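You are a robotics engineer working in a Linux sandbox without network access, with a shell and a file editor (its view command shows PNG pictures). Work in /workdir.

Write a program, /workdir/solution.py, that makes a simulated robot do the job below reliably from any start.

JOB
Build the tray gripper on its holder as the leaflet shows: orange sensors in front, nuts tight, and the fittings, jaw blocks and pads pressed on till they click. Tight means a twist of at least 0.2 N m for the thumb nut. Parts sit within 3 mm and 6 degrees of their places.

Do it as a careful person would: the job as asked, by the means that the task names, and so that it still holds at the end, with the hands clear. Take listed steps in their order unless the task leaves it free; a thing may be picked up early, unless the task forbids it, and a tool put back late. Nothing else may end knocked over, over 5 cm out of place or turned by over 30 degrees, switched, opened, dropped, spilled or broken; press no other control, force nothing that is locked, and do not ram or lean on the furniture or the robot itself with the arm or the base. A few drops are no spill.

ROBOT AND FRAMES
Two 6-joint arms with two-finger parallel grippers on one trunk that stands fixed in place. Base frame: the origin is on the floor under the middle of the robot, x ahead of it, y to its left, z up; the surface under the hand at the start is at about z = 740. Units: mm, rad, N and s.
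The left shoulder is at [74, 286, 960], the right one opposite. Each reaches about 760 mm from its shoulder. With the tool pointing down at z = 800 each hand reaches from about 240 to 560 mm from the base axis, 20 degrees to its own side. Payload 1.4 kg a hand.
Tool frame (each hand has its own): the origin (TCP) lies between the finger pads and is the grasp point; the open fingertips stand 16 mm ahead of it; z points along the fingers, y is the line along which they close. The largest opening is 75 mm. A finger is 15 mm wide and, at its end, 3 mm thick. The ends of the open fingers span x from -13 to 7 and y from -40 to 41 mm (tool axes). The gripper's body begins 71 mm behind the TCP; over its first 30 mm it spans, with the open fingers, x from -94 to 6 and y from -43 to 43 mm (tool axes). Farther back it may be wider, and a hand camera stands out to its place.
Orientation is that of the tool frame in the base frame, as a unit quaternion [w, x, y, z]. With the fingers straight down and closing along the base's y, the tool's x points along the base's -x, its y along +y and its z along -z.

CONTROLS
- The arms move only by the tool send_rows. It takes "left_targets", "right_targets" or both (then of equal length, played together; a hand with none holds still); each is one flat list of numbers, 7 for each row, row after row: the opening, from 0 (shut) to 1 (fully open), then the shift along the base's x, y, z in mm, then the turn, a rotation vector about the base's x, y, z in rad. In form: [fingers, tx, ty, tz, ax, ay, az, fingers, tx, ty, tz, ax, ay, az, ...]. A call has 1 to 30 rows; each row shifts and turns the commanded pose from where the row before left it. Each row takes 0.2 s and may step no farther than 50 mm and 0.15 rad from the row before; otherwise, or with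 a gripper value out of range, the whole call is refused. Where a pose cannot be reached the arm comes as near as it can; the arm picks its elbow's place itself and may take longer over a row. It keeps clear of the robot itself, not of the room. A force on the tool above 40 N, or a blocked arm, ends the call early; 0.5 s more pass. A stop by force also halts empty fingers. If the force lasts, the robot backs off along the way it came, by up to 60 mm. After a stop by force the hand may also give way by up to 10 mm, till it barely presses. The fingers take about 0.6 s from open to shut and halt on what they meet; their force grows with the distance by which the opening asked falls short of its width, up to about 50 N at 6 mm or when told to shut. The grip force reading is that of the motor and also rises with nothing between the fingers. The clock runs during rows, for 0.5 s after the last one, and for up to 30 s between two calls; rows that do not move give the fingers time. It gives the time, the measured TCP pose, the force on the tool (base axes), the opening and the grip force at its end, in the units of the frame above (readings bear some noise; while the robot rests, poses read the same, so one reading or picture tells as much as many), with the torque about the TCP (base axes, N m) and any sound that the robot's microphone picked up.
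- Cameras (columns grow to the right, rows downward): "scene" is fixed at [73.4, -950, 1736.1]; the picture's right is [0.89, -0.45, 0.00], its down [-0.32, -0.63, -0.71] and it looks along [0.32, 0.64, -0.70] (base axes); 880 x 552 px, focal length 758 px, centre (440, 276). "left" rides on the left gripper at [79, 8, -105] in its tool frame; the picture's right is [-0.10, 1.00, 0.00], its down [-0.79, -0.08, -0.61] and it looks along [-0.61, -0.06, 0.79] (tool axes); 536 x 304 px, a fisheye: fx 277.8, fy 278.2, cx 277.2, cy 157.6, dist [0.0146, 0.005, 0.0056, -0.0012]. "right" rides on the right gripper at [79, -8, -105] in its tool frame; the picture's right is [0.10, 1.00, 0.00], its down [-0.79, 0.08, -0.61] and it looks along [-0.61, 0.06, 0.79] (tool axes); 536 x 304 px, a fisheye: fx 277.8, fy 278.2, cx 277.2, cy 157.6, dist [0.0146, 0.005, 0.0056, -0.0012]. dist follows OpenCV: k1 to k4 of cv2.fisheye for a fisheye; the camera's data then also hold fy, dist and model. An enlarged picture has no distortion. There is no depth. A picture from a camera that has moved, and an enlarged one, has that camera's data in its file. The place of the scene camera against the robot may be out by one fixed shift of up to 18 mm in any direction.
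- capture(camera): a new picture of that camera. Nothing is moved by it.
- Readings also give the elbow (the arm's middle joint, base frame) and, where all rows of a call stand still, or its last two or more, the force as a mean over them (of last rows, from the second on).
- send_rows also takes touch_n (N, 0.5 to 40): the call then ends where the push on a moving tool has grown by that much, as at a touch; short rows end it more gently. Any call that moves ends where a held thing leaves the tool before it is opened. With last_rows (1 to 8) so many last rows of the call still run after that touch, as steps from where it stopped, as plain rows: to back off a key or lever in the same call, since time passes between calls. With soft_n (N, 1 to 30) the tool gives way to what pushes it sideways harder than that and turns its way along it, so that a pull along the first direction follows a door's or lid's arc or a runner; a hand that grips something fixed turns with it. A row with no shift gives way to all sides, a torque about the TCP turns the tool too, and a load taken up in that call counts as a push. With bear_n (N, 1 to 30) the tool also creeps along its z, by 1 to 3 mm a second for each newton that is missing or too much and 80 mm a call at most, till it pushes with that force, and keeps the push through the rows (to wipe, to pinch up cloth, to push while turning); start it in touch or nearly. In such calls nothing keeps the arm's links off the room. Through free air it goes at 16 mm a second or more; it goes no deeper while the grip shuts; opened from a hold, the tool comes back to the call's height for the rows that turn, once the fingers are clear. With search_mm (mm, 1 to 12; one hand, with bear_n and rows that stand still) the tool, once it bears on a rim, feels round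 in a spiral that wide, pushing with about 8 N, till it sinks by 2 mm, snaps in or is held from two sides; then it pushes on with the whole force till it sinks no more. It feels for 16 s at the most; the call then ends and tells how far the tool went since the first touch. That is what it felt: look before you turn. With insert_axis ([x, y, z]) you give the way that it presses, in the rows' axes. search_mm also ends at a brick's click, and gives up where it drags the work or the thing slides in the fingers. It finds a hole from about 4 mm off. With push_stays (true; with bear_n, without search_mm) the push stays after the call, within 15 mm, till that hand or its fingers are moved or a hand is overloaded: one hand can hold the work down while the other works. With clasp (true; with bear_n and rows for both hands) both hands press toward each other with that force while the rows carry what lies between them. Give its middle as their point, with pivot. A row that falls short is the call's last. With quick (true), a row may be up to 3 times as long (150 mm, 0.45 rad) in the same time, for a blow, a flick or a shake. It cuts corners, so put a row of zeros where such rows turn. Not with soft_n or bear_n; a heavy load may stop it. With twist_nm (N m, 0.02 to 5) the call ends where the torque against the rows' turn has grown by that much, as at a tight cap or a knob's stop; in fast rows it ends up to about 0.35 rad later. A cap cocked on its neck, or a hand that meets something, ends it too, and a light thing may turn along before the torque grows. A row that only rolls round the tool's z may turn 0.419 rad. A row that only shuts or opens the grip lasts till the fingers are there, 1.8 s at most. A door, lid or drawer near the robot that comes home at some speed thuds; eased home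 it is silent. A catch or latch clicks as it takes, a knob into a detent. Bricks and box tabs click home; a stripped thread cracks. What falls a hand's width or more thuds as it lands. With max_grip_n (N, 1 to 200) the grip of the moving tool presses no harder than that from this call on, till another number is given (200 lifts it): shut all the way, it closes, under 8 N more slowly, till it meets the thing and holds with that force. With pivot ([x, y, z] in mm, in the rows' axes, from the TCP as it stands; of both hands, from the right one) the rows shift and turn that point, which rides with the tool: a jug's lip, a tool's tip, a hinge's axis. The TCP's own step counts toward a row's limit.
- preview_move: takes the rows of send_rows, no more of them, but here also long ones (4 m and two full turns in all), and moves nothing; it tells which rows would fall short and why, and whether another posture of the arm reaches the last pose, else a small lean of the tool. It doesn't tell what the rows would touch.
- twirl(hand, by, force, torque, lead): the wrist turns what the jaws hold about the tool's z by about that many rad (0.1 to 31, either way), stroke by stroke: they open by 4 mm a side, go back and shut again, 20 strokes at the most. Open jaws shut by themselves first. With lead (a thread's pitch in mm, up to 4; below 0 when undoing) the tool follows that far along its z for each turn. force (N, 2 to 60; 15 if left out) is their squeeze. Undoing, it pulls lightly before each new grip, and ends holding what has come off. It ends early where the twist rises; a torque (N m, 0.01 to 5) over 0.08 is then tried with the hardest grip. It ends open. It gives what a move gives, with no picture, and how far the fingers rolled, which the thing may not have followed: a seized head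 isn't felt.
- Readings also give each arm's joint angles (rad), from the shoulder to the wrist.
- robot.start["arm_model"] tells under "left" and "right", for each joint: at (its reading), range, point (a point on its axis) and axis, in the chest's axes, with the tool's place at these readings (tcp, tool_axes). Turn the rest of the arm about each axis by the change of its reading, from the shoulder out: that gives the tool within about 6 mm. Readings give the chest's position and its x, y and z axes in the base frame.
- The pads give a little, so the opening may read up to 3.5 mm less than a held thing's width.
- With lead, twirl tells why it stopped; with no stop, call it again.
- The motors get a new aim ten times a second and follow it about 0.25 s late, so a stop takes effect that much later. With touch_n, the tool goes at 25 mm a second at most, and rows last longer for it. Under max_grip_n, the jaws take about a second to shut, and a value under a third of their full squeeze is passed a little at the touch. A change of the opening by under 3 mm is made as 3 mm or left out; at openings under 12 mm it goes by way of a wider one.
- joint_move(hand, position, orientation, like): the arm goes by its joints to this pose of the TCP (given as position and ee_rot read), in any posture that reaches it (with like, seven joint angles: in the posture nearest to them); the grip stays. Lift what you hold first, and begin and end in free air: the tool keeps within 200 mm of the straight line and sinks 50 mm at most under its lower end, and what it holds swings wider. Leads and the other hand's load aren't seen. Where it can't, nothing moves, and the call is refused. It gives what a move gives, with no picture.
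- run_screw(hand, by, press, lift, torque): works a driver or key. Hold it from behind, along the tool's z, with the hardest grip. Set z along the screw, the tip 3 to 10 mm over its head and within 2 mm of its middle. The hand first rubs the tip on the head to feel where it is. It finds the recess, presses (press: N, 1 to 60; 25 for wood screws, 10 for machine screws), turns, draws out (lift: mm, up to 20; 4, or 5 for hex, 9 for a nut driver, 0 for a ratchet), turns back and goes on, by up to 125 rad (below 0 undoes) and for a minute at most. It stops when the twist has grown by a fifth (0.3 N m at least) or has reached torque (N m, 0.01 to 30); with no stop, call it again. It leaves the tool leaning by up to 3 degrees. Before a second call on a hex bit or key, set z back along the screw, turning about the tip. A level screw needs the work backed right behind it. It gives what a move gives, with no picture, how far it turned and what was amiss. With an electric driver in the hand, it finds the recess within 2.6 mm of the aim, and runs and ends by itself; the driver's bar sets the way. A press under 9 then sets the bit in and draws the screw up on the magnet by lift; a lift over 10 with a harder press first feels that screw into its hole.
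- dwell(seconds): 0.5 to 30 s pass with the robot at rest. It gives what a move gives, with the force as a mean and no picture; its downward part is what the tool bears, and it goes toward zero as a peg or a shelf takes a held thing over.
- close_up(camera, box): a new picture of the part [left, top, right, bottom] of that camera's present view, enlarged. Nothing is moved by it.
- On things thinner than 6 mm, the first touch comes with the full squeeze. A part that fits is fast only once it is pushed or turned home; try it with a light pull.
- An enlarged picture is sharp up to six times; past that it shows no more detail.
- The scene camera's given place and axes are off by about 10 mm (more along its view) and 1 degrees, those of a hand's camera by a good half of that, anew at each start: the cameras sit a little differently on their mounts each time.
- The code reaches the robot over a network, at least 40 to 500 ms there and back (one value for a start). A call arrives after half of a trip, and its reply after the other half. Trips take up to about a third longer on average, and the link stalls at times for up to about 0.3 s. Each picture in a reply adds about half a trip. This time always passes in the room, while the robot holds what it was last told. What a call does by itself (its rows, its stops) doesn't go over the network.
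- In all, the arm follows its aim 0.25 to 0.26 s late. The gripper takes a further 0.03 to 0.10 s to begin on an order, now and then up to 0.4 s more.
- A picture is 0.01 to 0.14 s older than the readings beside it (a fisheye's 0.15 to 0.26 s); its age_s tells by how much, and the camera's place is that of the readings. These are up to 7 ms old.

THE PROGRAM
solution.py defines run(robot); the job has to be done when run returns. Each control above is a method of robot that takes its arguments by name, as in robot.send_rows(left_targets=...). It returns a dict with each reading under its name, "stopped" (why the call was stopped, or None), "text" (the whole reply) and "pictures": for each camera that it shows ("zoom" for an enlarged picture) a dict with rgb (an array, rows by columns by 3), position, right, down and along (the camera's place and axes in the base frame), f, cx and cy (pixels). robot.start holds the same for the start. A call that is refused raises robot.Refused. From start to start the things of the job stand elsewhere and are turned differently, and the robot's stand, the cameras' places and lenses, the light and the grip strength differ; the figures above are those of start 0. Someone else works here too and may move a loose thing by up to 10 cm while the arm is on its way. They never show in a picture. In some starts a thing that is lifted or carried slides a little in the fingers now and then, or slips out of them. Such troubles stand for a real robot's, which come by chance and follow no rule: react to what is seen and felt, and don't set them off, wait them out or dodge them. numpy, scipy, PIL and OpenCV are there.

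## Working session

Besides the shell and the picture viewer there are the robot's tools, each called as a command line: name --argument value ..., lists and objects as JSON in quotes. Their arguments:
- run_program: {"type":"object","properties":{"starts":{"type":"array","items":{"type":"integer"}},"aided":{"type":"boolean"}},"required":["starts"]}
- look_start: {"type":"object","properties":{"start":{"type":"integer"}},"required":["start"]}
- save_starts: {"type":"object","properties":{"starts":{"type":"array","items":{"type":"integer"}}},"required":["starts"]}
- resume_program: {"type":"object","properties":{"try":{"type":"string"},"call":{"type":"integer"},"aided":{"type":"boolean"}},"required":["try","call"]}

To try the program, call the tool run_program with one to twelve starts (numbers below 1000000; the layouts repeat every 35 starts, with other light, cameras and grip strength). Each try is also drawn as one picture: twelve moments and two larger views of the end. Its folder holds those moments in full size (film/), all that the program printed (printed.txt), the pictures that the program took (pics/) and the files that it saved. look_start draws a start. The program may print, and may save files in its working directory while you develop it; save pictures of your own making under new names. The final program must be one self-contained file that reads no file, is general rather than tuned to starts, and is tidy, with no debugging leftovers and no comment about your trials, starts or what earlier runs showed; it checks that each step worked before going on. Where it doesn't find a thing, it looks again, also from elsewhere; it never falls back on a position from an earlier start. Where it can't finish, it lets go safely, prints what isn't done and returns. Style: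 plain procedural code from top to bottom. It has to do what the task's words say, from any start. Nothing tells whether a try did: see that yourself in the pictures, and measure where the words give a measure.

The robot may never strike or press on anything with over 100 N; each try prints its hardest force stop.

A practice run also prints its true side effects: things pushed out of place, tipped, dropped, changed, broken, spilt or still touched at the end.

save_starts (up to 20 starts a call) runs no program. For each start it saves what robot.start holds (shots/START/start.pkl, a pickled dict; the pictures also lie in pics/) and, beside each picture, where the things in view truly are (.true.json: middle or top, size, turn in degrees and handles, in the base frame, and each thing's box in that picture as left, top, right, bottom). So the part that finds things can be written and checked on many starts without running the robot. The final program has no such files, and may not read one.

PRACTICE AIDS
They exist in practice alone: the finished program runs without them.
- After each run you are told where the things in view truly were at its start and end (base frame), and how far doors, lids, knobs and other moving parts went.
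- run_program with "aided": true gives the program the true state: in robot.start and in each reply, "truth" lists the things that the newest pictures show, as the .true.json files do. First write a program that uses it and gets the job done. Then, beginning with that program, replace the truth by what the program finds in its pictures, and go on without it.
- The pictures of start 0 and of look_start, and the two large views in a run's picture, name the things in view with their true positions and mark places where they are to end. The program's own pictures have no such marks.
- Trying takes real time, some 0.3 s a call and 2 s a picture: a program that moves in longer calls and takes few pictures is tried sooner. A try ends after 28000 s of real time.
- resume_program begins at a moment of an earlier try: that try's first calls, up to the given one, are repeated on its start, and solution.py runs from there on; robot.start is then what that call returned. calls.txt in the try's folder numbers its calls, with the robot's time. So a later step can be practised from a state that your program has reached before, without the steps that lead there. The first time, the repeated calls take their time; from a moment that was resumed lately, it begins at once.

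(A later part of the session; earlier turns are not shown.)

View /workdir/tmp/lay0.png

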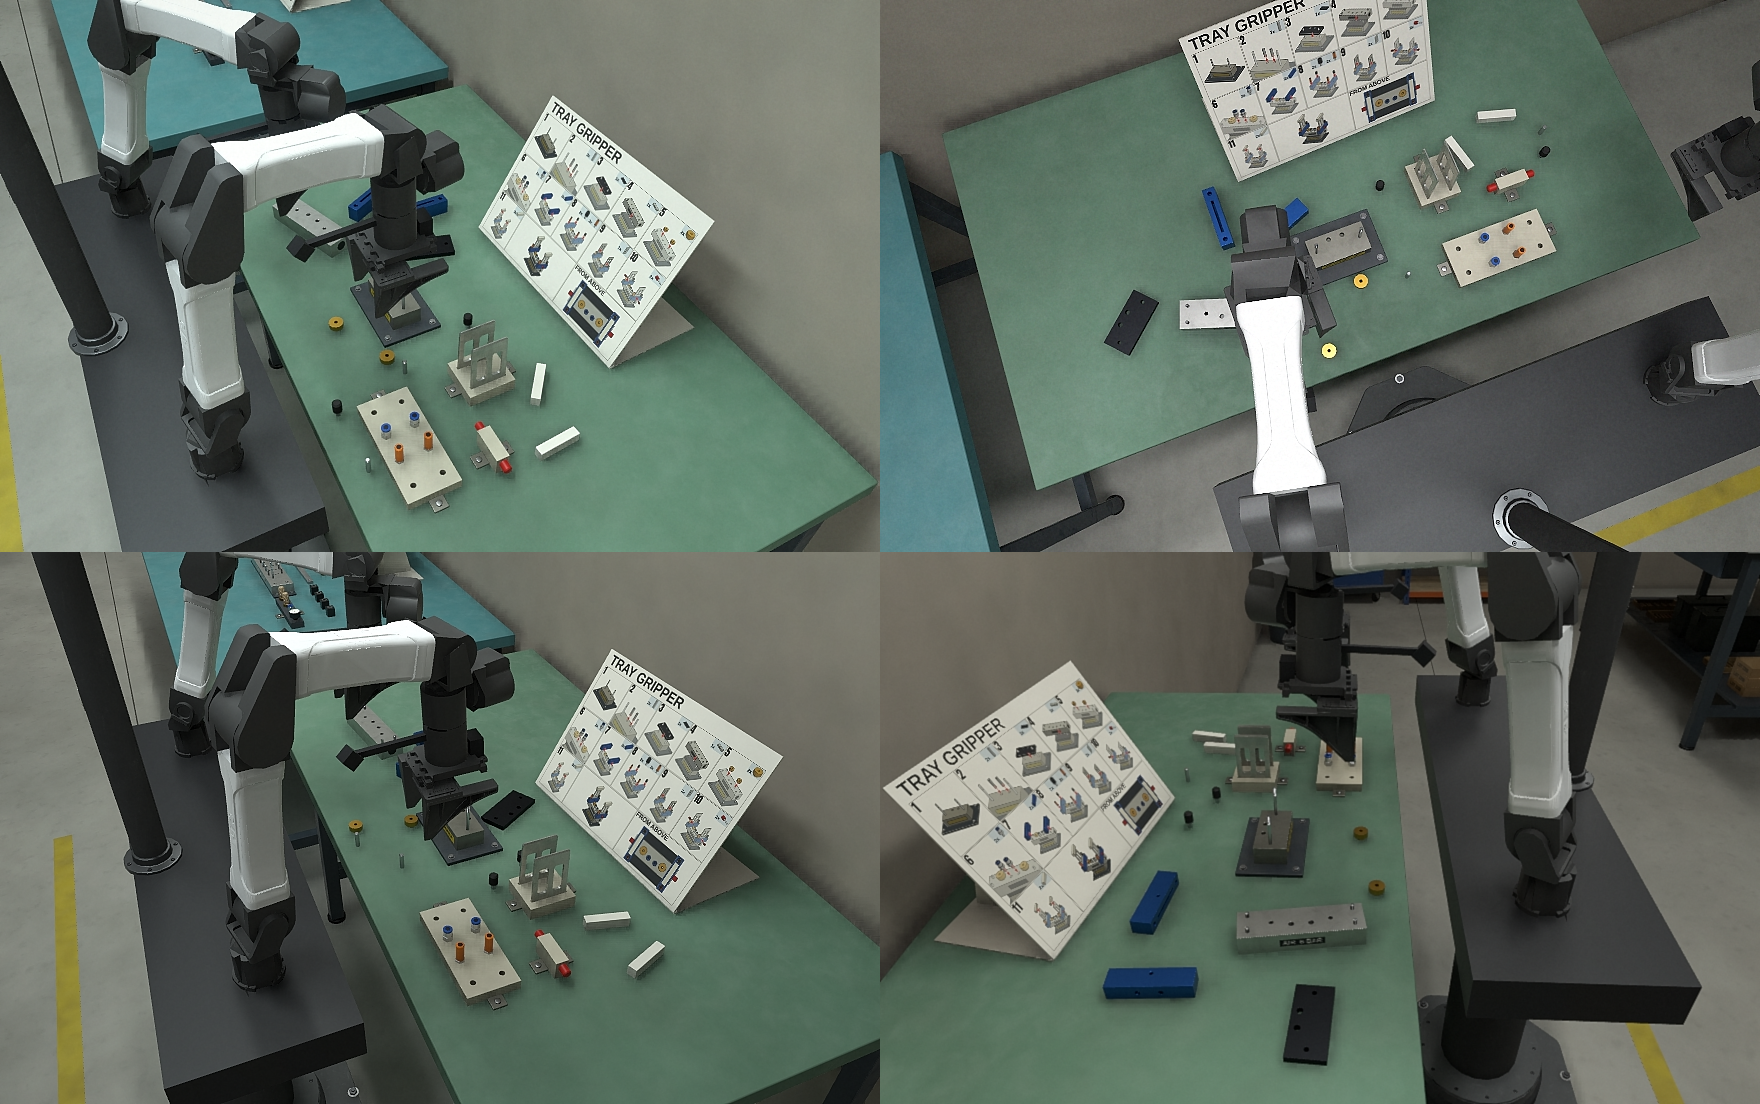

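View /workdir/tmp/lay1.png

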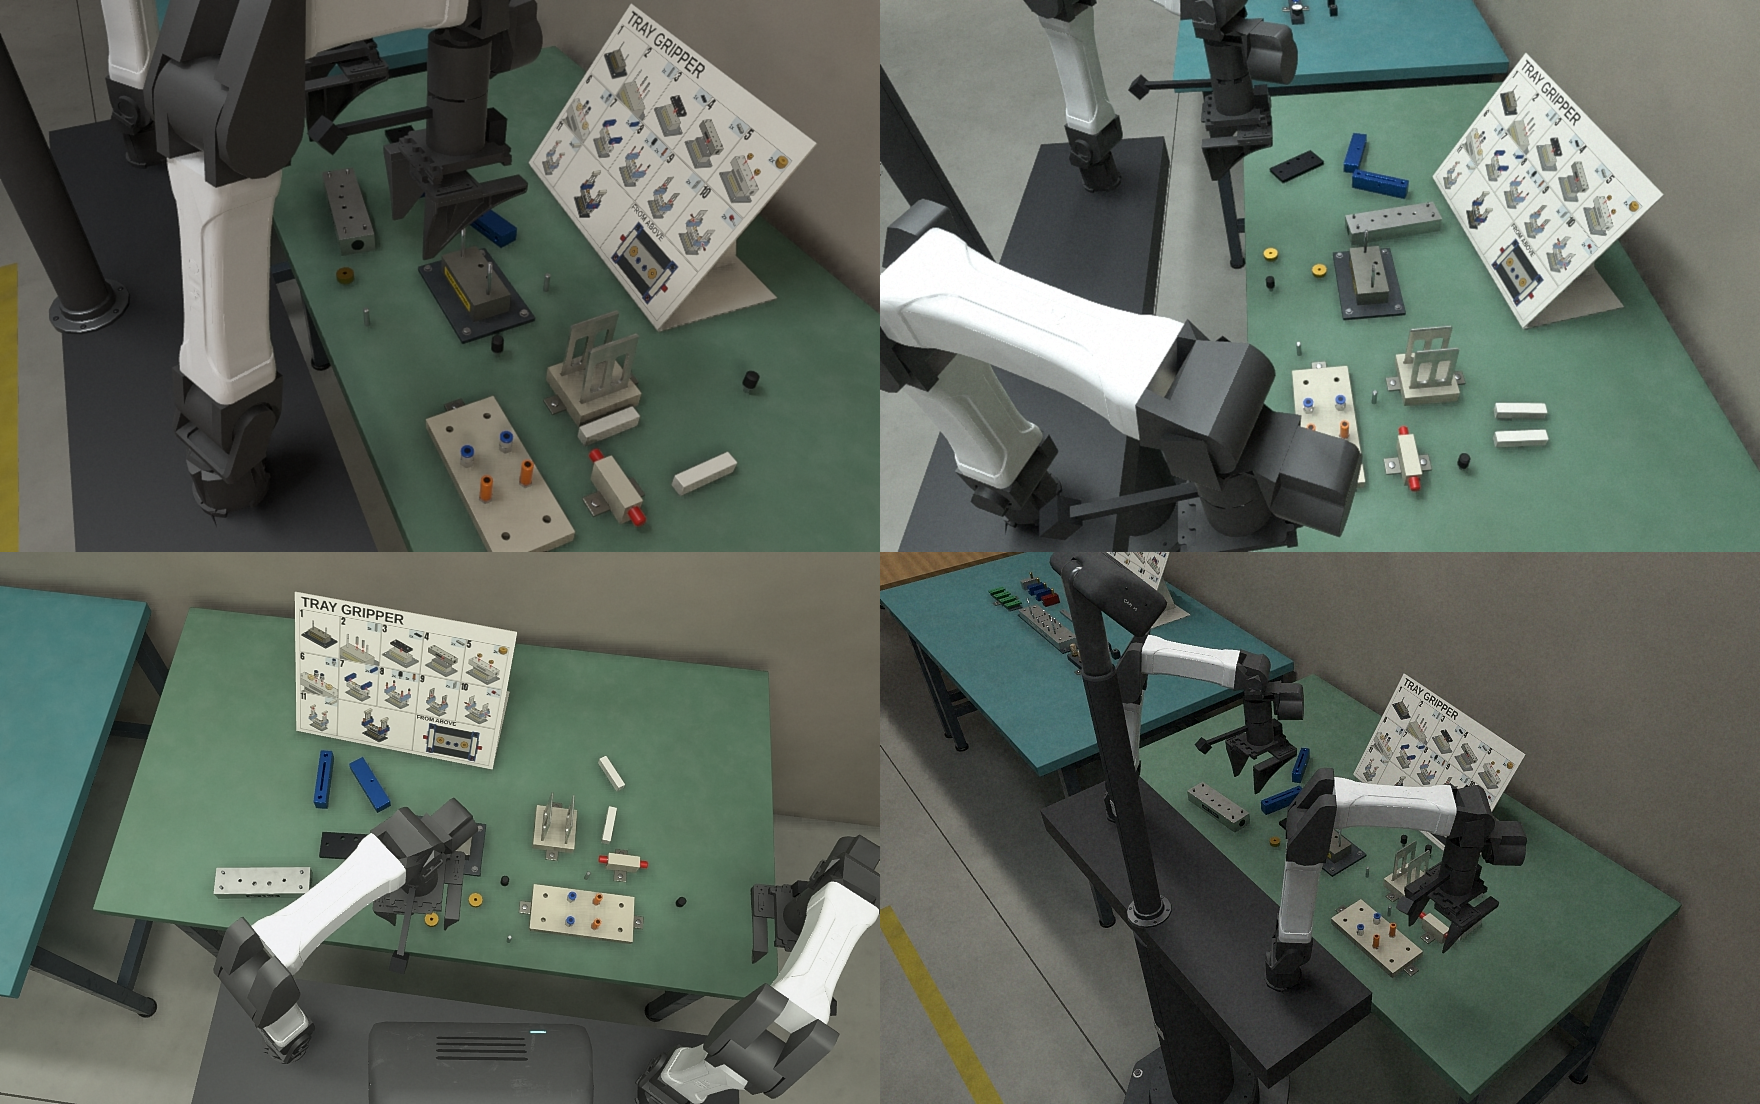

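View /workdir/tmp/lay2.png

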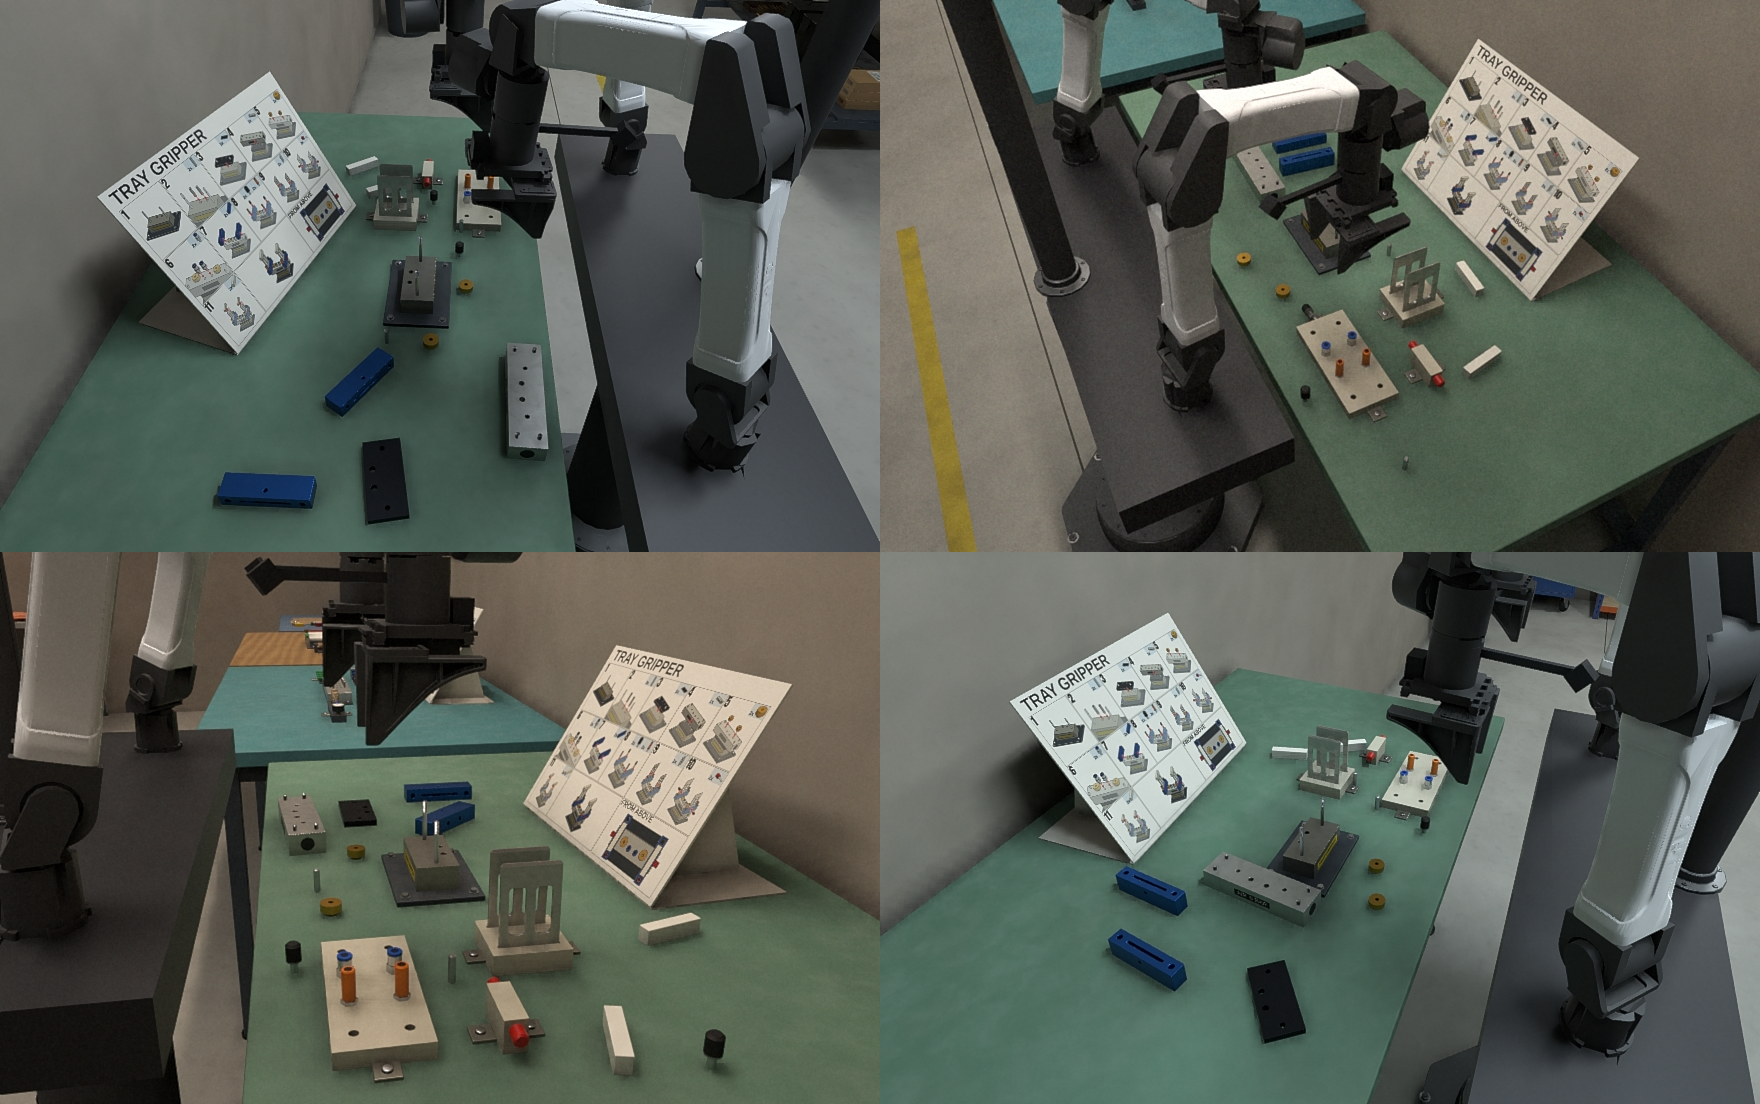

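View /workdir/tmp/lay3.png

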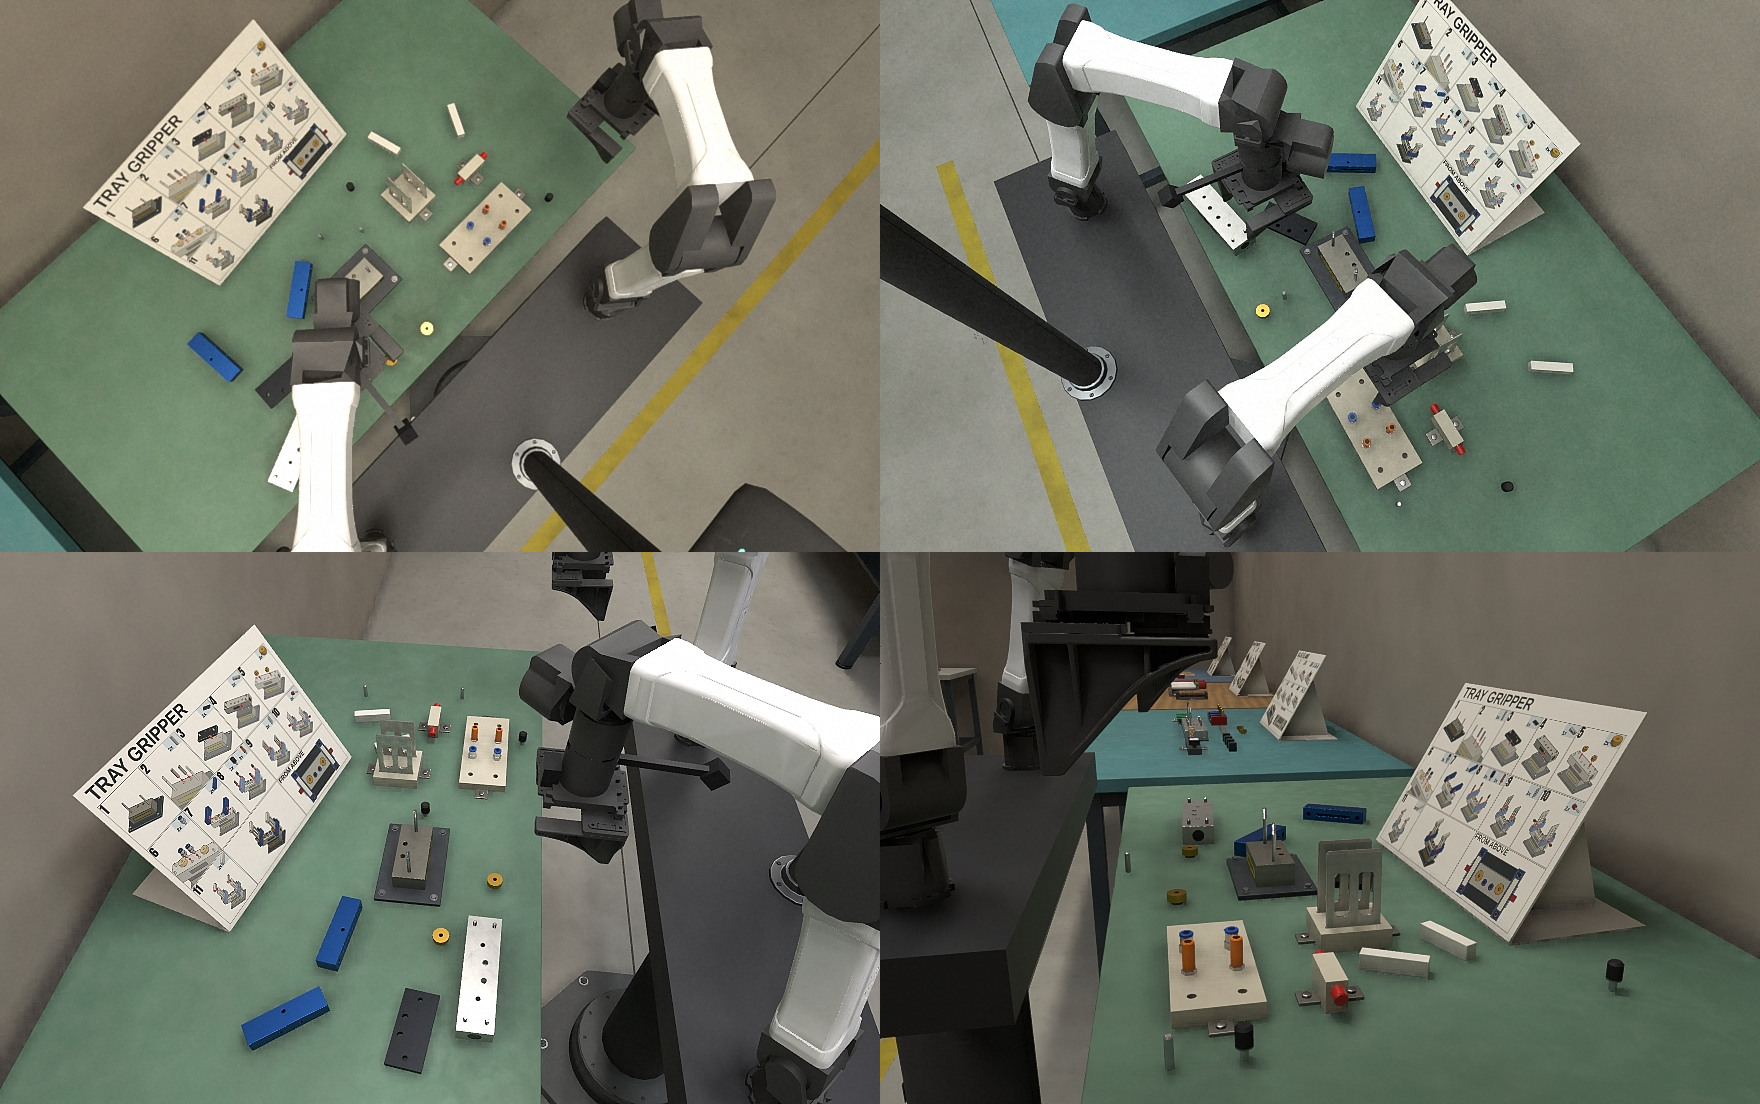

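View /workdir/tmp/lay4.png

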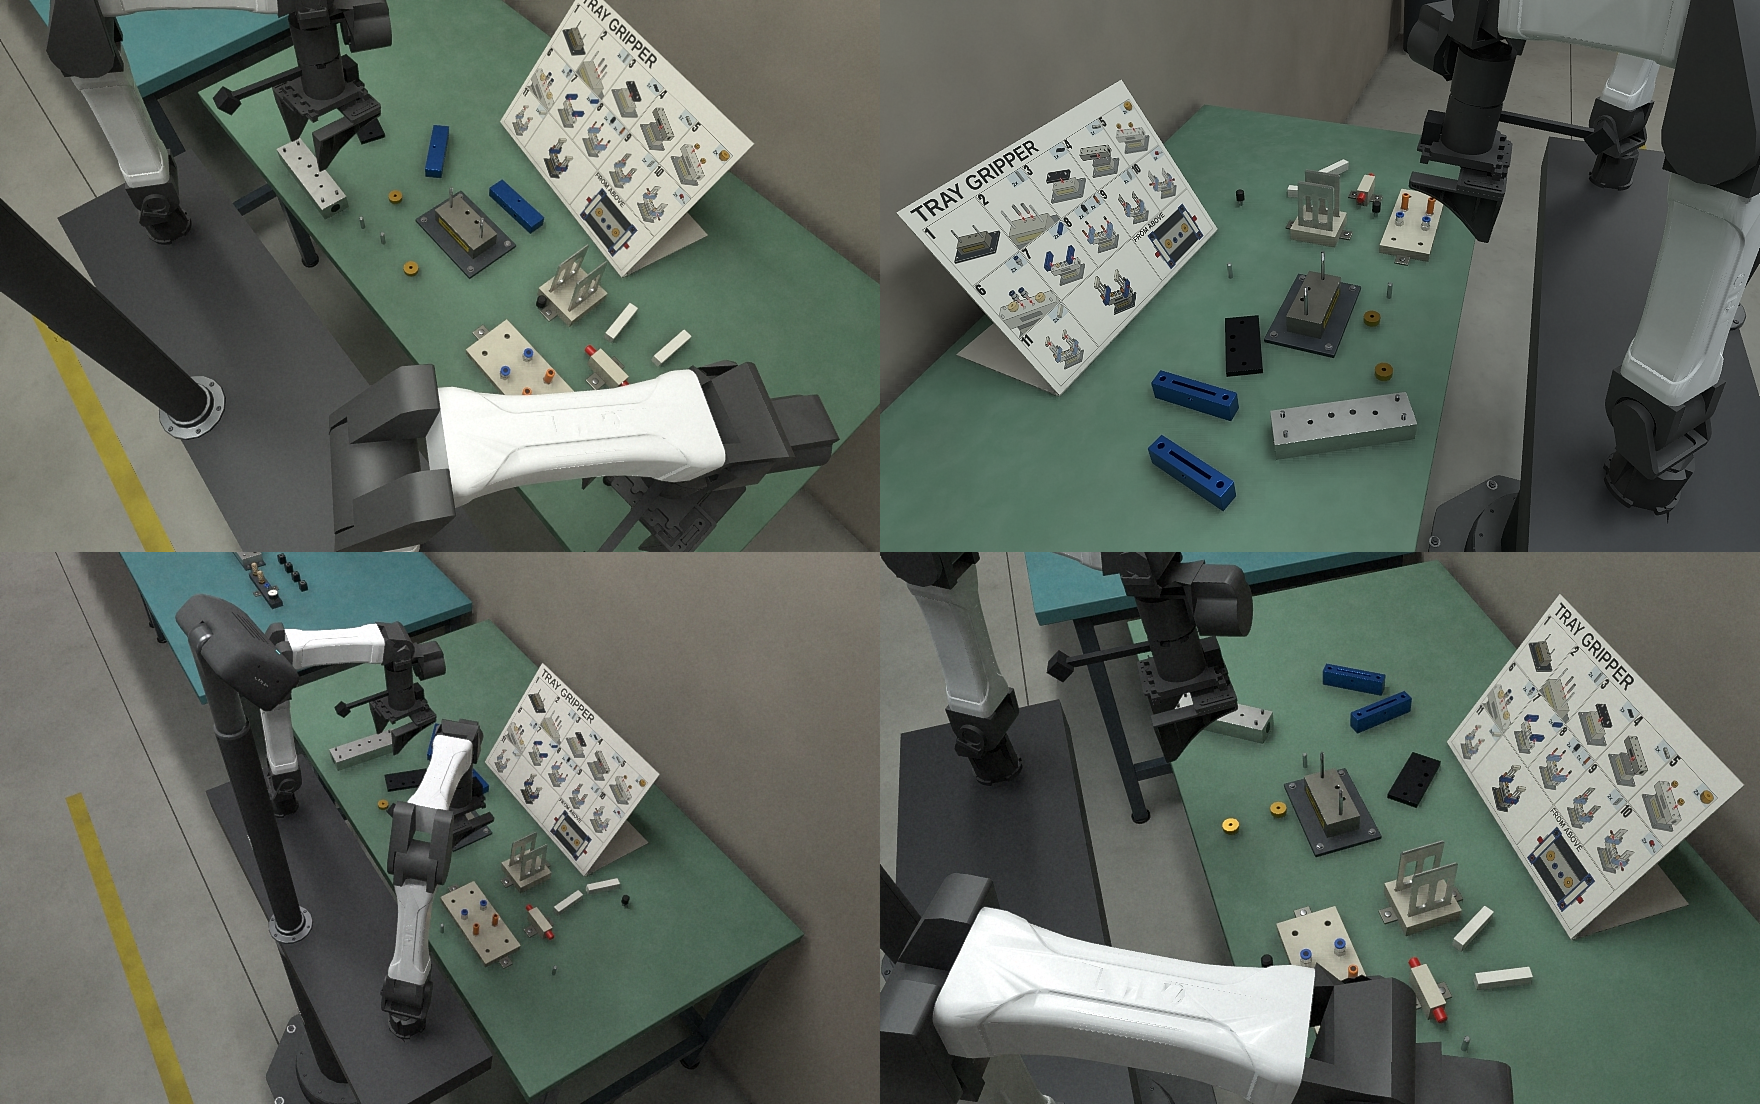

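```bash
cd /workdir
cat > solution.py <<'E'
import numpy as np, cv2, time, pickle
from scipy.spatial.transform import Rotation as Ro
def brief(r,h='right'):
    return {k:r.get(k) for k in ('clock','stopped',h+'_position',h+'_ee_rot',h+'_force',h+'_finger_gap',h+'_gripper_force')}, list(r.get('pictures',{}).keys())
def run(robot):
    t=time.time()
    def go(rows,**k):
        t=time.time()
        r=robot.send_rows(right_targets=[float(x) for row in rows for x in row],**k)
        print(rows[0],len(rows),brief(r),round(time.time()-t,2)); return r
    r=go([[1,0,0,0,0,0,0]])
    print(r['text'])
    robot.send_rows(left_targets=[1,0,40,0,0,0,0]*6)
    r=go([[1,10,20,-10,0,0,0]]*9)
    r=go([[1,0,0,0,0,0,0]]*3)
    for i in range(6): r=go([[1,1,0,0,0,0,0]])
    for i in range(6): r=go([[1,-1,0,0,0,0,0]])
    for i in range(6): r=go([[1,0,1,0,0,0,0]])
    for i in range(6): r=go([[1,0,-1,0,0,0,0]])
    for i in range(6): r=go([[1,0,0,1,0,0,0]])
    for i in range(6): r=go([[1,0,0,-1,0,0,0]])
    t=time.time(); r=robot.capture(camera='right'); print(r['text'],time.time()-t)
    t=time.time(); r=robot.close_up(camera='right',box=[130,0,420,200]); print(r['text'],{k:(v if k!='rgb' else v.shape) for k,v in r['pictures']['zoom'].items()},time.time()-t)
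    r=go([[0,0,0,0,0,0,0]])
    t=time.time(); r=robot.capture(camera='right'); print(r['text'],time.time()-t)
    t=time.time(); r=robot.close_up(camera='right',box=[220,100,340,180]); print(r['text'],{k:(v if k!='rgb' else v.shape) for k,v in r['pictures']['zoom'].items()},time.time()-t)
    r=robot.preview_move(right_targets=[1,400,0,0,0,0,0]); print(r['text'])
    r=robot.dwell(seconds=0.5); print(r['text'])
E
```

```text
(no output)
```

run_program --starts '[0]'

```text
start 0: the program ran to its end; ended at 44 s after 47 calls; force stops 0; side effects: none; picture: runs/004_start0/film.png
truly, at the start (base frame, mm): adapter plate middle [550.0, 69.0, 745.0], turned 164.0 degrees; gripper head middle [370.0, 222.0, 760.0], turned 110.0 degrees; dowel pin middle [256.0, -340.0, 755.0], turned 124.0 degrees; finger plate middle [490.0, -243.0, 799.0], turned -90.0 degrees; lock pin middle [435.0, -374.0, 764.0], turned 90.0 degrees; tray sensor middle [301.0, -354.0, 768.0], turned -90.0 degrees; rubber buffer middle [252.0, -224.0, 757.0], turned -43.0 degrees; dowel pin middle [384.0, -195.0, 755.0], turned 56.0 degrees; finger plate middle [490.0, -287.0, 799.0], turned -90.0 degrees; lock pin middle [435.0, -426.0, 764.0], turned 90.0 degrees; tray sensor middle [349.0, -354.0, 768.0], turned -90.0 degrees; rubber buffer middle [527.0, -151.0, 756.0], turned -81.0 degrees; thumb nut middle [318.0, -47.0, 747.0], turned -47.0 degrees; air fitting middle [301.0, -306.0, 763.0], turned -90.0 degrees; jaw block middle [586.0, 166.0, 756.0], turned -90.0 degrees; finger pad middle [567.0, -321.0, 749.0], turned 140.0 degrees
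truly, at the end (base frame, mm): adapter plate middle [550.0, 69.0, 745.0], turned 164.0 degrees; gripper head middle [370.0, 222.0, 760.0], turned 110.0 degrees; dowel pin middle [256.0, -340.0, 755.0], turned 124.0 degrees; finger plate middle [490.0, -243.0, 799.0], turned -90.0 degrees; lock pin middle [435.0, -374.0, 764.0], turned 90.0 degrees; tray sensor middle [301.0, -354.0, 768.0], turned -90.0 degrees; rubber buffer middle [252.0, -224.0, 757.0], turned -43.0 degrees; dowel pin middle [384.0, -195.0, 755.0], turned 56.0 degrees; finger plate middle [490.0, -287.0, 799.0], turned -90.0 degrees; lock pin middle [435.0, -426.0, 764.0], turned 90.0 degrees; tray sensor middle [349.0, -354.0, 768.0], turned -90.0 degrees; rubber buffer middle [527.0, -151.0, 756.0], turned -81.0 degrees; thumb nut middle [318.0, -47.0, 747.0], turned -47.0 degrees; air fitting middle [301.0, -306.0, 763.0], turned -90.0 degrees; jaw block middle [586.0, 166.0, 756.0], turned -90.0 degrees; finger pad middle [567.0, -321.0, 749.0], turned 140.0 degrees
tion': [409.0, -51.5, 910.5], 'right_ee_rot': [-0.001, 0.0, 1.0, 0.004], 'right_force': [0.3, 1.3, 0.4], 'right_finger_gap': 75.2, 'right_gripper_force': 0.1}, []) 1.0
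[1, 0, 0, -1, 0, 0, 0] 1 ({'clock': 39.2, 'stopped': None, 'right_position': [409.3, -51.6, 910.2], 'right_ee_rot': [-0.002, 0.0, 1.0, 0.004], 'right_force': [-1.6, -1.2, -0.4], 'right_finger_gap': 75.2, 'right_gripper_force': 0.0}, []) 1.73
[1, 0, 0, -1, 0, 0, 0] 1 ({'clock': 40.1, 'stopped': None, 'right_position': [408.3, -51.7, 907.5], 'right_ee_rot': [-0.002, 0.0, 1.0, 0.003], 'right_force': [2.7, 1.2, 0.1], 'right_finger_gap': 75.2, 'right_gripper_force': 0.1}, []) 1.0
taken 1.9828526973724365
1.49 times; it has an f, cx and cy of its own {'position': array([ 329.2,  -60.3, 1012.4]), 'right': array([-0.0981,  0.9951,  0.0058]), 'down': array([0.7901, 0.0743, 0.6085]), 'along': array([ 0.6051,  0.0642, -0.7935]), 'f': 414.7, 'cx': 272.8, 'cy': 378.7, 'age_s': 0.219, 'rgb': (536, 536, 3)} 2.1353282928466797
[0, 0, 0, 0, 0, 0, 0] 1 ({'clock': 42.1, 'stopped': None, 'right_position': [409.6, -51.5, 908.1], 'right_ee_rot': [0.0, 0.0, 1.0, 0.002], 'right_force': [2.5, 1.6, 0.4], 'right_finger_gap': 0.0, 'right_gripper_force': 35.9}, []) 1.45
taken 1.6844964027404785
4.34 times; it has an f, cx and cy of its own {'position': array([ 329.7,  -60.1, 1012.7]), 'right': array([-0.0984,  0.9952,  0.0036]), 'down': array([0.7875, 0.0756, 0.6116]), 'along': array([ 0.6084,  0.063 , -0.7911]), 'f': 1204.7, 'cx': 254.8, 'cy': 347.0, 'age_s': 0.212, 'rgb': (536, 536, 3)} 1.6777405738830566
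right hand would fall short: row 1 (row 1: joint 4 at its end (1 is at the shoulder); short by 366.0 mm and 0.0 rad; no clear posture reaches the last pose from here)
clock: 44.3
left_position: [270.6, 285.8, 997.3]
left_ee_rot: [0.003, 0.0, 1.0, 0.003]
left_force: [0.2, 0.6, 0.7]
left_mean force: [0.24, -0.04, -0.01]
left_torque: [-0.01, 0.01, 0.01]
left_finger_gap: 75.2
left_gripper_force: 0.0
left_joint angles: [0.061, -0.068, 0.0, 1.822, 1.382, 1.578, 0.061]
left_elbow: [62.2, 300.0, 1223.0]
right_position: [409.4, -51.6, 907.8]
right_ee_rot: [-0.001, 0.0, 1.0, 0.002]
right_force: [0.0, -0.3, -0.6]
right_mean force: [-0.17, -0.17, 0.01]
right_torque: [0.0, 0.0, 0.01]
right_finger_gap: 0.0
right_gripper_force: 36.6
right_joint angles: [0.562, 0.819, 0.0, 0.962, 1.36, 1.567, 0.562]
right_elbow: [239.9, -187.1, 1140.1]
chest position: [0.0, 0.0, 959.9]
chest axes: [[1.0, 0.0, 0.0], [0.0, 1.0, 0.0], [0.0, 0.0, 1.0]]
```

```bash
cd /workdir; d=$(ls -d runs/* | tail -1); cat $d/printed.txt | sed "s/'right_//g; s/'//g" | cut -c1-420; ls $d/pics
```

```text
[1, 0, 0, 0, 0, 0, 0] 1 ({clock: 0.9, stopped: None, position: [319.4, -232.0, 997.7], ee_rot: [0.0, -0.001, 1.0, 0.002], force: [-0.5, 0.7, -0.5], finger_gap: 75.2, gripper_force: 0.1}, []) 1.05
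clock: 0.9
left_position: [270.0, 45.0, 997.7]
left_ee_rot: [0.001, 0.001, 1.0, 0.001]
left_force: [0.0, 0.6, -0.4]
left_mean force: [0.23, -0.02, 0.15]
left_torque: [-0.03, -0.01, 0.0]
left_finger_gap: 75.2
left_gripper_force: 0.1
left_joint angles: [0.789, 0.346, 0.0, 1.347, 1.449, 1.573, 0.787]
left_elbow: [137.0, 222.0, 1208.0]
right_position: [319.4, -232.0, 997.7]
right_ee_rot: [0.0, -0.001, 1.0, 0.002]
right_force: [-0.5, 0.7, -0.5]
right_mean force: [0.11, -0.43, 0.06]
right_torque: [0.02, 0.0, -0.05]
right_finger_gap: 75.2
right_gripper_force: 0.1
right_joint angles: [0.218, 0.148, 0.0, 1.595, 1.398, 1.567, 0.216]
right_elbow: [117.9, -287.0, 1221.0]
right joints allow a turn about the tools z of: [1.92, -2.443]
chest position: [0.0, 0.0, 959.9]
chest axes: [[1.0, 0.0, 0.0], [0.0, 1.0, 0.0], [0.0, 0.0, 1.0]]
[1, 10, 20, -10, 0, 0, 0] 9 ({clock: 5.3, stopped: None, position: [408.0, -52.5, 907.9], ee_rot: [-0.001, -0.002, 1.0, 0.004], force: [-3.2, -1.3, -0.2], finger_gap: 75.2, gripper_force: 0.0}, []) 2.76
[1, 0, 0, 0, 0, 0, 0] 3 ({clock: 6.7, stopped: None, position: [408.5, -52.4, 908.2], ee_rot: [0.0, -0.002, 1.0, 0.004], force: [0.5, 0.0, 0.1], finger_gap: 75.2, gripper_force: 0.0}, []) 1.91
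[1, 1, 0, 0, 0, 0, 0] 1 ({clock: 7.6, stopped: None, position: [409.6, -52.7, 908.4], ee_rot: [0.0, -0.002, 1.0, 0.004], force: [-2.5, -1.9, 0.3], finger_gap: 75.2, gripper_force: 0.0}, []) 0.99
[1, 1, 0, 0, 0, 0, 0] 1 ({clock: 8.5, stopped: None, position: [410.7, -52.1, 908.8], ee_rot: [0.0, -0.001, 1.0, 0.004], force: [-1.2, -1.4, 0.4], finger_gap: 75.2, gripper_force: 0.0}, []) 1.0
[1, 1, 0, 0, 0, 0, 0] 1 ({clock: 9.4, stopped: None, position: [412.0, -51.6, 908.4], ee_rot: [-0.001, -0.001, 1.0, 0.004], force: [-1.9, -2.5, -0.5], finger_gap: 75.2, gripper_force: 0.0}, []) 0.91
[1, 1, 0, 0, 0, 0, 0] 1 ({clock: 10.4, stopped: None, position: [412.5, -51.7, 908.6], ee_rot: [0.0, -0.001, 1.0, 0.004], force: [-1.2, 0.3, 0.0], finger_gap: 75.2, gripper_force: 0.1}, []) 0.97
[1, 1, 0, 0, 0, 0, 0] 1 ({clock: 11.3, stopped: None, position: [414.0, -51.1, 908.2], ee_rot: [0.0, 0.0, 1.0, 0.004], force: [-0.5, -0.2, -0.9], finger_gap: 75.2, gripper_force: 0.0}, []) 1.58
[1, 1, 0, 0, 0, 0, 0] 1 ({clock: 12.2, stopped: None, position: [414.1, -51.1, 908.2], ee_rot: [0.0, 0.0, 1.0, 0.004], force: [-1.1, -0.5, 0.1], finger_gap: 75.2, gripper_force: 0.1}, []) 0.94
[1, -1, 0, 0, 0, 0, 0] 1 ({clock: 13.2, stopped: None, position: [414.1, -51.1, 908.2], ee_rot: [0.0, 0.0, 1.0, 0.004], force: [-1.3, -0.6, -0.5], finger_gap: 75.2, gripper_force: 0.0}, []) 0.92
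[1, -1, 0, 0, 0, 0, 0] 1 ({clock: 14.1, stopped: None, position: [412.7, -51.8, 907.1], ee_rot: [-0.002, 0.0, 1.0, 0.003], force: [2.9, 0.9, 0.6], finger_gap: 75.2, gripper_force: 0.0}, []) 0.95
[1, -1, 0, 0, 0, 0, 0] 1 ({clock: 15.0, stopped: None, position: [411.7, -52.1, 907.3], ee_rot: [-0.002, -0.001, 1.0, 0.003], force: [0.9, 0.0, 0.7], finger_gap: 75.2, gripper_force: 0.1}, []) 0.9
[1, -1, 0, 0, 0, 0, 0] 1 ({clock: 16.0, stopped: None, position: [411.1, -51.5, 906.6], ee_rot: [-0.003, -0.001, 1.0, 0.003], force: [1.5, 0.9, -0.3], finger_gap: 75.2, gripper_force: 0.0}, []) 0.95
[1, -1, 0, 0, 0, 0, 0] 1 ({clock: 16.9, stopped: None, position: [410.1, -52.5, 906.6], ee_rot: [-0.003, -0.001, 1.0, 0.003], force: [1.1, 0.6, 0.0], finger_gap: 75.2, gripper_force: 0.1}, []) 1.58
[1, -1, 0, 0, 0, 0, 0] 1 ({clock: 17.8, stopped: None, position: [409.2, -52.3, 907.3], ee_rot: [-0.003, -0.002, 1.0, 0.003], force: [2.3, 0.4, 0.6], finger_gap: 75.2, gripper_force: 0.0}, []) 0.92
[1, 0, 1, 0, 0, 0, 0] 1 ({clock: 18.7, stopped: None, position: [408.9, -51.6, 907.2], ee_rot: [-0.003, -0.002, 1.0, 0.003], force: [0.9, 0.8, 0.5], finger_gap: 75.2, gripper_force: 0.1}, []) 0.97
[1, 0, 1, 0, 0, 0, 0] 1 ({clock: 19.6, stopped: None, position: [409.7, -49.6, 908.7], ee_rot: [0.0, -0.002, 1.0, 0.004], force: [-1.4, -1.2, -1.4], finger_gap: 75.2, gripper_force: 0.1}, []) 1.03
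[1, 0, 1, 0, 0, 0, 0] 1 ({clock: 20.6, stopped: None, position: [409.7, -49.3, 908.4], ee_rot: [0.0, -0.002, 1.0, 0.004], force: [-0.4, 0.0, 0.2], finger_gap: 75.2, gripper_force: 0.0}, []) 0.97
[1, 0, 1, 0, 0, 0, 0] 1 ({clock: 21.5, stopped: None, position: [409.1, -47.6, 908.0], ee_rot: [0.0, -0.002, 1.0, 0.004], force: [-1.3, -0.9, 0.3], finger_gap: 75.2, gripper_force: 0.0}, []) 1.17
[1, 0, 1, 0, 0, 0, 0] 1 ({clock: 22.4, stopped: None, position: [409.2, -47.1, 908.4], ee_rot: [0.0, -0.002, 1.0, 0.004], force: [-1.0, -0.4, 0.5], finger_gap: 75.2, gripper_force: 0.0}, []) 1.69
[1, 0, 1, 0, 0, 0, 0] 1 ({clock: 23.4, stopped: None, position: [409.2, -45.8, 908.2], ee_rot: [-0.001, -0.002, 1.0, 0.004], force: [1.3, 0.9, -1.1], finger_gap: 75.2, gripper_force: 0.1}, []) 1.01
[1, 0, -1, 0, 0, 0, 0] 1 ({clock: 24.3, stopped: None, position: [408.8, -46.8, 907.5], ee_rot: [-0.002, -0.002, 1.0, 0.003], force: [1.5, 0.3, 0.0], finger_gap: 75.2, gripper_force: 0.0}, []) 1.05
[1, 0, -1, 0, 0, 0, 0] 1 ({clock: 25.2, stopped: None, position: [408.7, -47.9, 906.8], ee_rot: [-0.003, -0.001, 1.0, 0.003], force: [-1.2, -1.4, -0.3], finger_gap: 75.2, gripper_force: 0.1}, []) 0.93
[1, 0, -1, 0, 0, 0, 0] 1 ({clock: 26.1, stopped: None, position: [409.3, -48.4, 907.1], ee_rot: [-0.003, 0.0, 1.0, 0.003], force: [1.3, 0.7, 0.2], finger_gap: 75.2, gripper_force: 0.1}, []) 0.95
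[1, 0, -1, 0, 0, 0, 0] 1 ({clock: 27.1, stopped: None, position: [408.8, -48.9, 907.5], ee_rot: [-0.003, 0.0, 1.0, 0.003], force: [0.9, 1.3, 0.1], finger_gap: 75.2, gripper_force: 0.0}, []) 1.18
[1, 0, -1, 0, 0, 0, 0] 1 ({clock: 28.0, stopped: None, position: [408.1, -49.9, 906.9], ee_rot: [-0.003, 0.001, 1.0, 0.003], force: [2.9, 1.7, 0.3], finger_gap: 75.2, gripper_force: 0.1}, []) 1.94
[1, 0, -1, 0, 0, 0, 0] 1 ({clock: 28.9, stopped: None, position: [408.5, -51.1, 907.2], ee_rot: [-0.003, 0.001, 1.0, 0.003], force: [1.0, -0.3, 0.3], finger_gap: 75.2, gripper_force: 0.0}, []) 0.91
[1, 0, 0, 1, 0, 0, 0] 1 ({clock: 29.8, stopped: None, position: [408.3, -51.1, 908.1], ee_rot: [-0.003, 0.001, 1.0, 0.003], force: [-0.1, -0.3, -0.8], finger_gap: 75.2, gripper_force: 0.1}, []) 0.69
[1, 0, 0, 1, 0, 0, 0] 1 ({clock: 30.9, stopped: None, position: [408.7, -51.1, 910.2], ee_rot: [-0.001, 0.001, 1.0, 0.004], force: [-1.4, -1.6, -1.6], finger_gap: 75.2, gripper_force: 0.0}, []) 0.74
[1, 0, 0, 1, 0, 0, 0] 1 ({clock: 31.8, stopped: None, position: [409.1, -50.5, 911.0], ee_rot: [0.0, 0.0, 1.0, 0.004], force: [1.3, 0.2, 0.9], finger_gap: 75.2, gripper_force: 0.0}, []) 0.91
[1, 0, 0, 1, 0, 0, 0] 1 ({clock: 32.7, stopped: None, position: [409.2, -51.1, 912.4], ee_rot: [0.0, 0.0, 1.0, 0.004], force: [-1.1, -1.0, 0.0], finger_gap: 75.2, gripper_force: 0.0}, []) 0.92
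[1, 0, 0, 1, 0, 0, 0] 1 ({clock: 33.6, stopped: None, position: [409.3, -51.2, 913.4], ee_rot: [0.0, 0.0, 1.0, 0.004], force: [-2.1, -2.0, -1.3], finger_gap: 75.2, gripper_force: 0.0}, []) 1.74
[1, 0, 0, 1, 0, 0, 0] 1 ({clock: 34.5, stopped: None, position: [409.4, -51.0, 913.6], ee_rot: [0.0, 0.0, 1.0, 0.004], force: [-0.7, -0.4, -0.1], finger_gap: 75.2, gripper_force: 0.0}, []) 0.88
[1, 0, 0, -1, 0, 0, 0] 1 ({clock: 35.5, stopped: None, position: [409.4, -51.0, 913.6], ee_rot: [0.0, 0.0, 1.0, 0.004], force: [-1.4, 0.1, -0.1], finger_gap: 75.2, gripper_force: 0.0}, []) 0.95
[1, 0, 0, -1, 0, 0, 0] 1 ({clock: 36.4, stopped: None, position: [409.0, -51.1, 911.9], ee_rot: [-0.001, 0.0, 1.0, 0.004], force: [-0.1, 0.2, 1.5], finger_gap: 75.2, gripper_force: 0.1}, []) 1.09
[1, 0, 0, -1, 0, 0, 0] 1 ({clock: 37.3, stopped: None, position: [408.7, -51.7, 911.0], ee_rot: [-0.002, 0.0, 1.0, 0.004], force: [1.2, 1.3, 0.6], finger_gap: 75.2, gripper_force: 0.1}, []) 1.26
[1, 0, 0, -1, 0, 0, 0] 1 ({clock: 38.3, stopped: None, position: [409.0, -51.5, 910.5], ee_rot: [-0.001, 0.0, 1.0, 0.004], force: [0.3, 1.3, 0.4], finger_gap: 75.2, gripper_force: 0.1}, []) 1.0
[1, 0, 0, -1, 0, 0, 0] 1 ({clock: 39.2, stopped: None, position: [409.3, -51.6, 910.2], ee_rot: [-0.002, 0.0, 1.0, 0.004], force: [-1.6, -1.2, -0.4], finger_gap: 75.2, gripper_force: 0.0}, []) 1.73
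[1, 0, 0, -1, 0, 0, 0] 1 ({clock: 40.1, stopped: None, position: [408.3, -51.7, 907.5], ee_rot: [-0.002, 0.0, 1.0, 0.003], force: [2.7, 1.2, 0.1], finger_gap: 75.2, gripper_force: 0.1}, []) 1.0
taken 1.9828526973724365
1.49 times; it has an f, cx and cy of its own {position: array([ 329.2,  -60.3, 1012.4]), right: array([-0.0981,  0.9951,  0.0058]), down: array([0.7901, 0.0743, 0.6085]), along: array([ 0.6051,  0.0642, -0.7935]), f: 414.7, cx: 272.8, cy: 378.7, age_s: 0.219, rgb: (536, 536, 3)} 2.1353282928466797
[0, 0, 0, 0, 0, 0, 0] 1 ({clock: 42.1, stopped: None, position: [409.6, -51.5, 908.1], ee_rot: [0.0, 0.0, 1.0, 0.002], force: [2.5, 1.6, 0.4], finger_gap: 0.0, gripper_force: 35.9}, []) 1.45
taken 1.6844964027404785
4.34 times; it has an f, cx and cy of its own {position: array([ 329.7,  -60.1, 1012.7]), right: array([-0.0984,  0.9952,  0.0036]), down: array([0.7875, 0.0756, 0.6116]), along: array([ 0.6084,  0.063 , -0.7911]), f: 1204.7, cx: 254.8, cy: 347.0, age_s: 0.212, rgb: (536, 536, 3)} 1.6777405738830566
right hand would fall short: row 1 (row 1: joint 4 at its end (1 is at the shoulder); short by 366.0 mm and 0.0 rad; no clear posture reaches the last pose from here)
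clock: 44.3
left_position: [270.6, 285.8, 997.3]
left_ee_rot: [0.003, 0.0, 1.0, 0.003]
left_force: [0.2, 0.6, 0.7]
left_mean force: [0.24, -0.04, -0.01]
left_torque: [-0.01, 0.01, 0.01]
left_finger_gap: 75.2
left_gripper_force: 0.0
left_joint angles: [0.061, -0.068, 0.0, 1.822, 1.382, 1.578, 0.061]
left_elbow: [62.2, 300.0, 1223.0]
right_position: [409.4, -51.6, 907.8]
right_ee_rot: [-0.001, 0.0, 1.0, 0.002]
right_force: [0.0, -0.3, -0.6]
right_mean force: [-0.17, -0.17, 0.01]
right_torque: [0.0, 0.0, 0.01]
right_finger_gap: 0.0
right_gripper_force: 36.6
right_joint angles: [0.562, 0.819, 0.0, 0.962, 1.36, 1.567, 0.562]
right_elbow: [239.9, -187.1, 1140.1]
chest position: [0.0, 0.0, 959.9]
chest axes: [[1.0, 0.0, 0.0], [0.0, 1.0, 0.0], [0.0, 0.0, 1.0]]
000_left.json
000_left.png
000_right.json
000_right.png
000_scene.json
000_scene.png
048_right.json
048_right.png
049_zoom.json
049_zoom.png
051_right.json
051_right.png
052_zoom.json
052_zoom.png
```

```bash
cd /workdir; d=$(ls -d runs/* | tail -1); python3 -c "
import cv2,numpy as np
d='$d/pics/'
a=np.vstack([cv2.imread(d+'048_right.png'),cv2.imread(d+'051_right.png')])
z=np.hstack([cv2.imread(d+'049_zoom.png'),cv2.imread(d+'052_zoom.png')])
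z=np.vstack([z,np.zeros((608-536,1072,3),np.uint8)])
cv2.imwrite('tmp/a.png',np.hstack([a,z]))"
```

```text
(no output)
```

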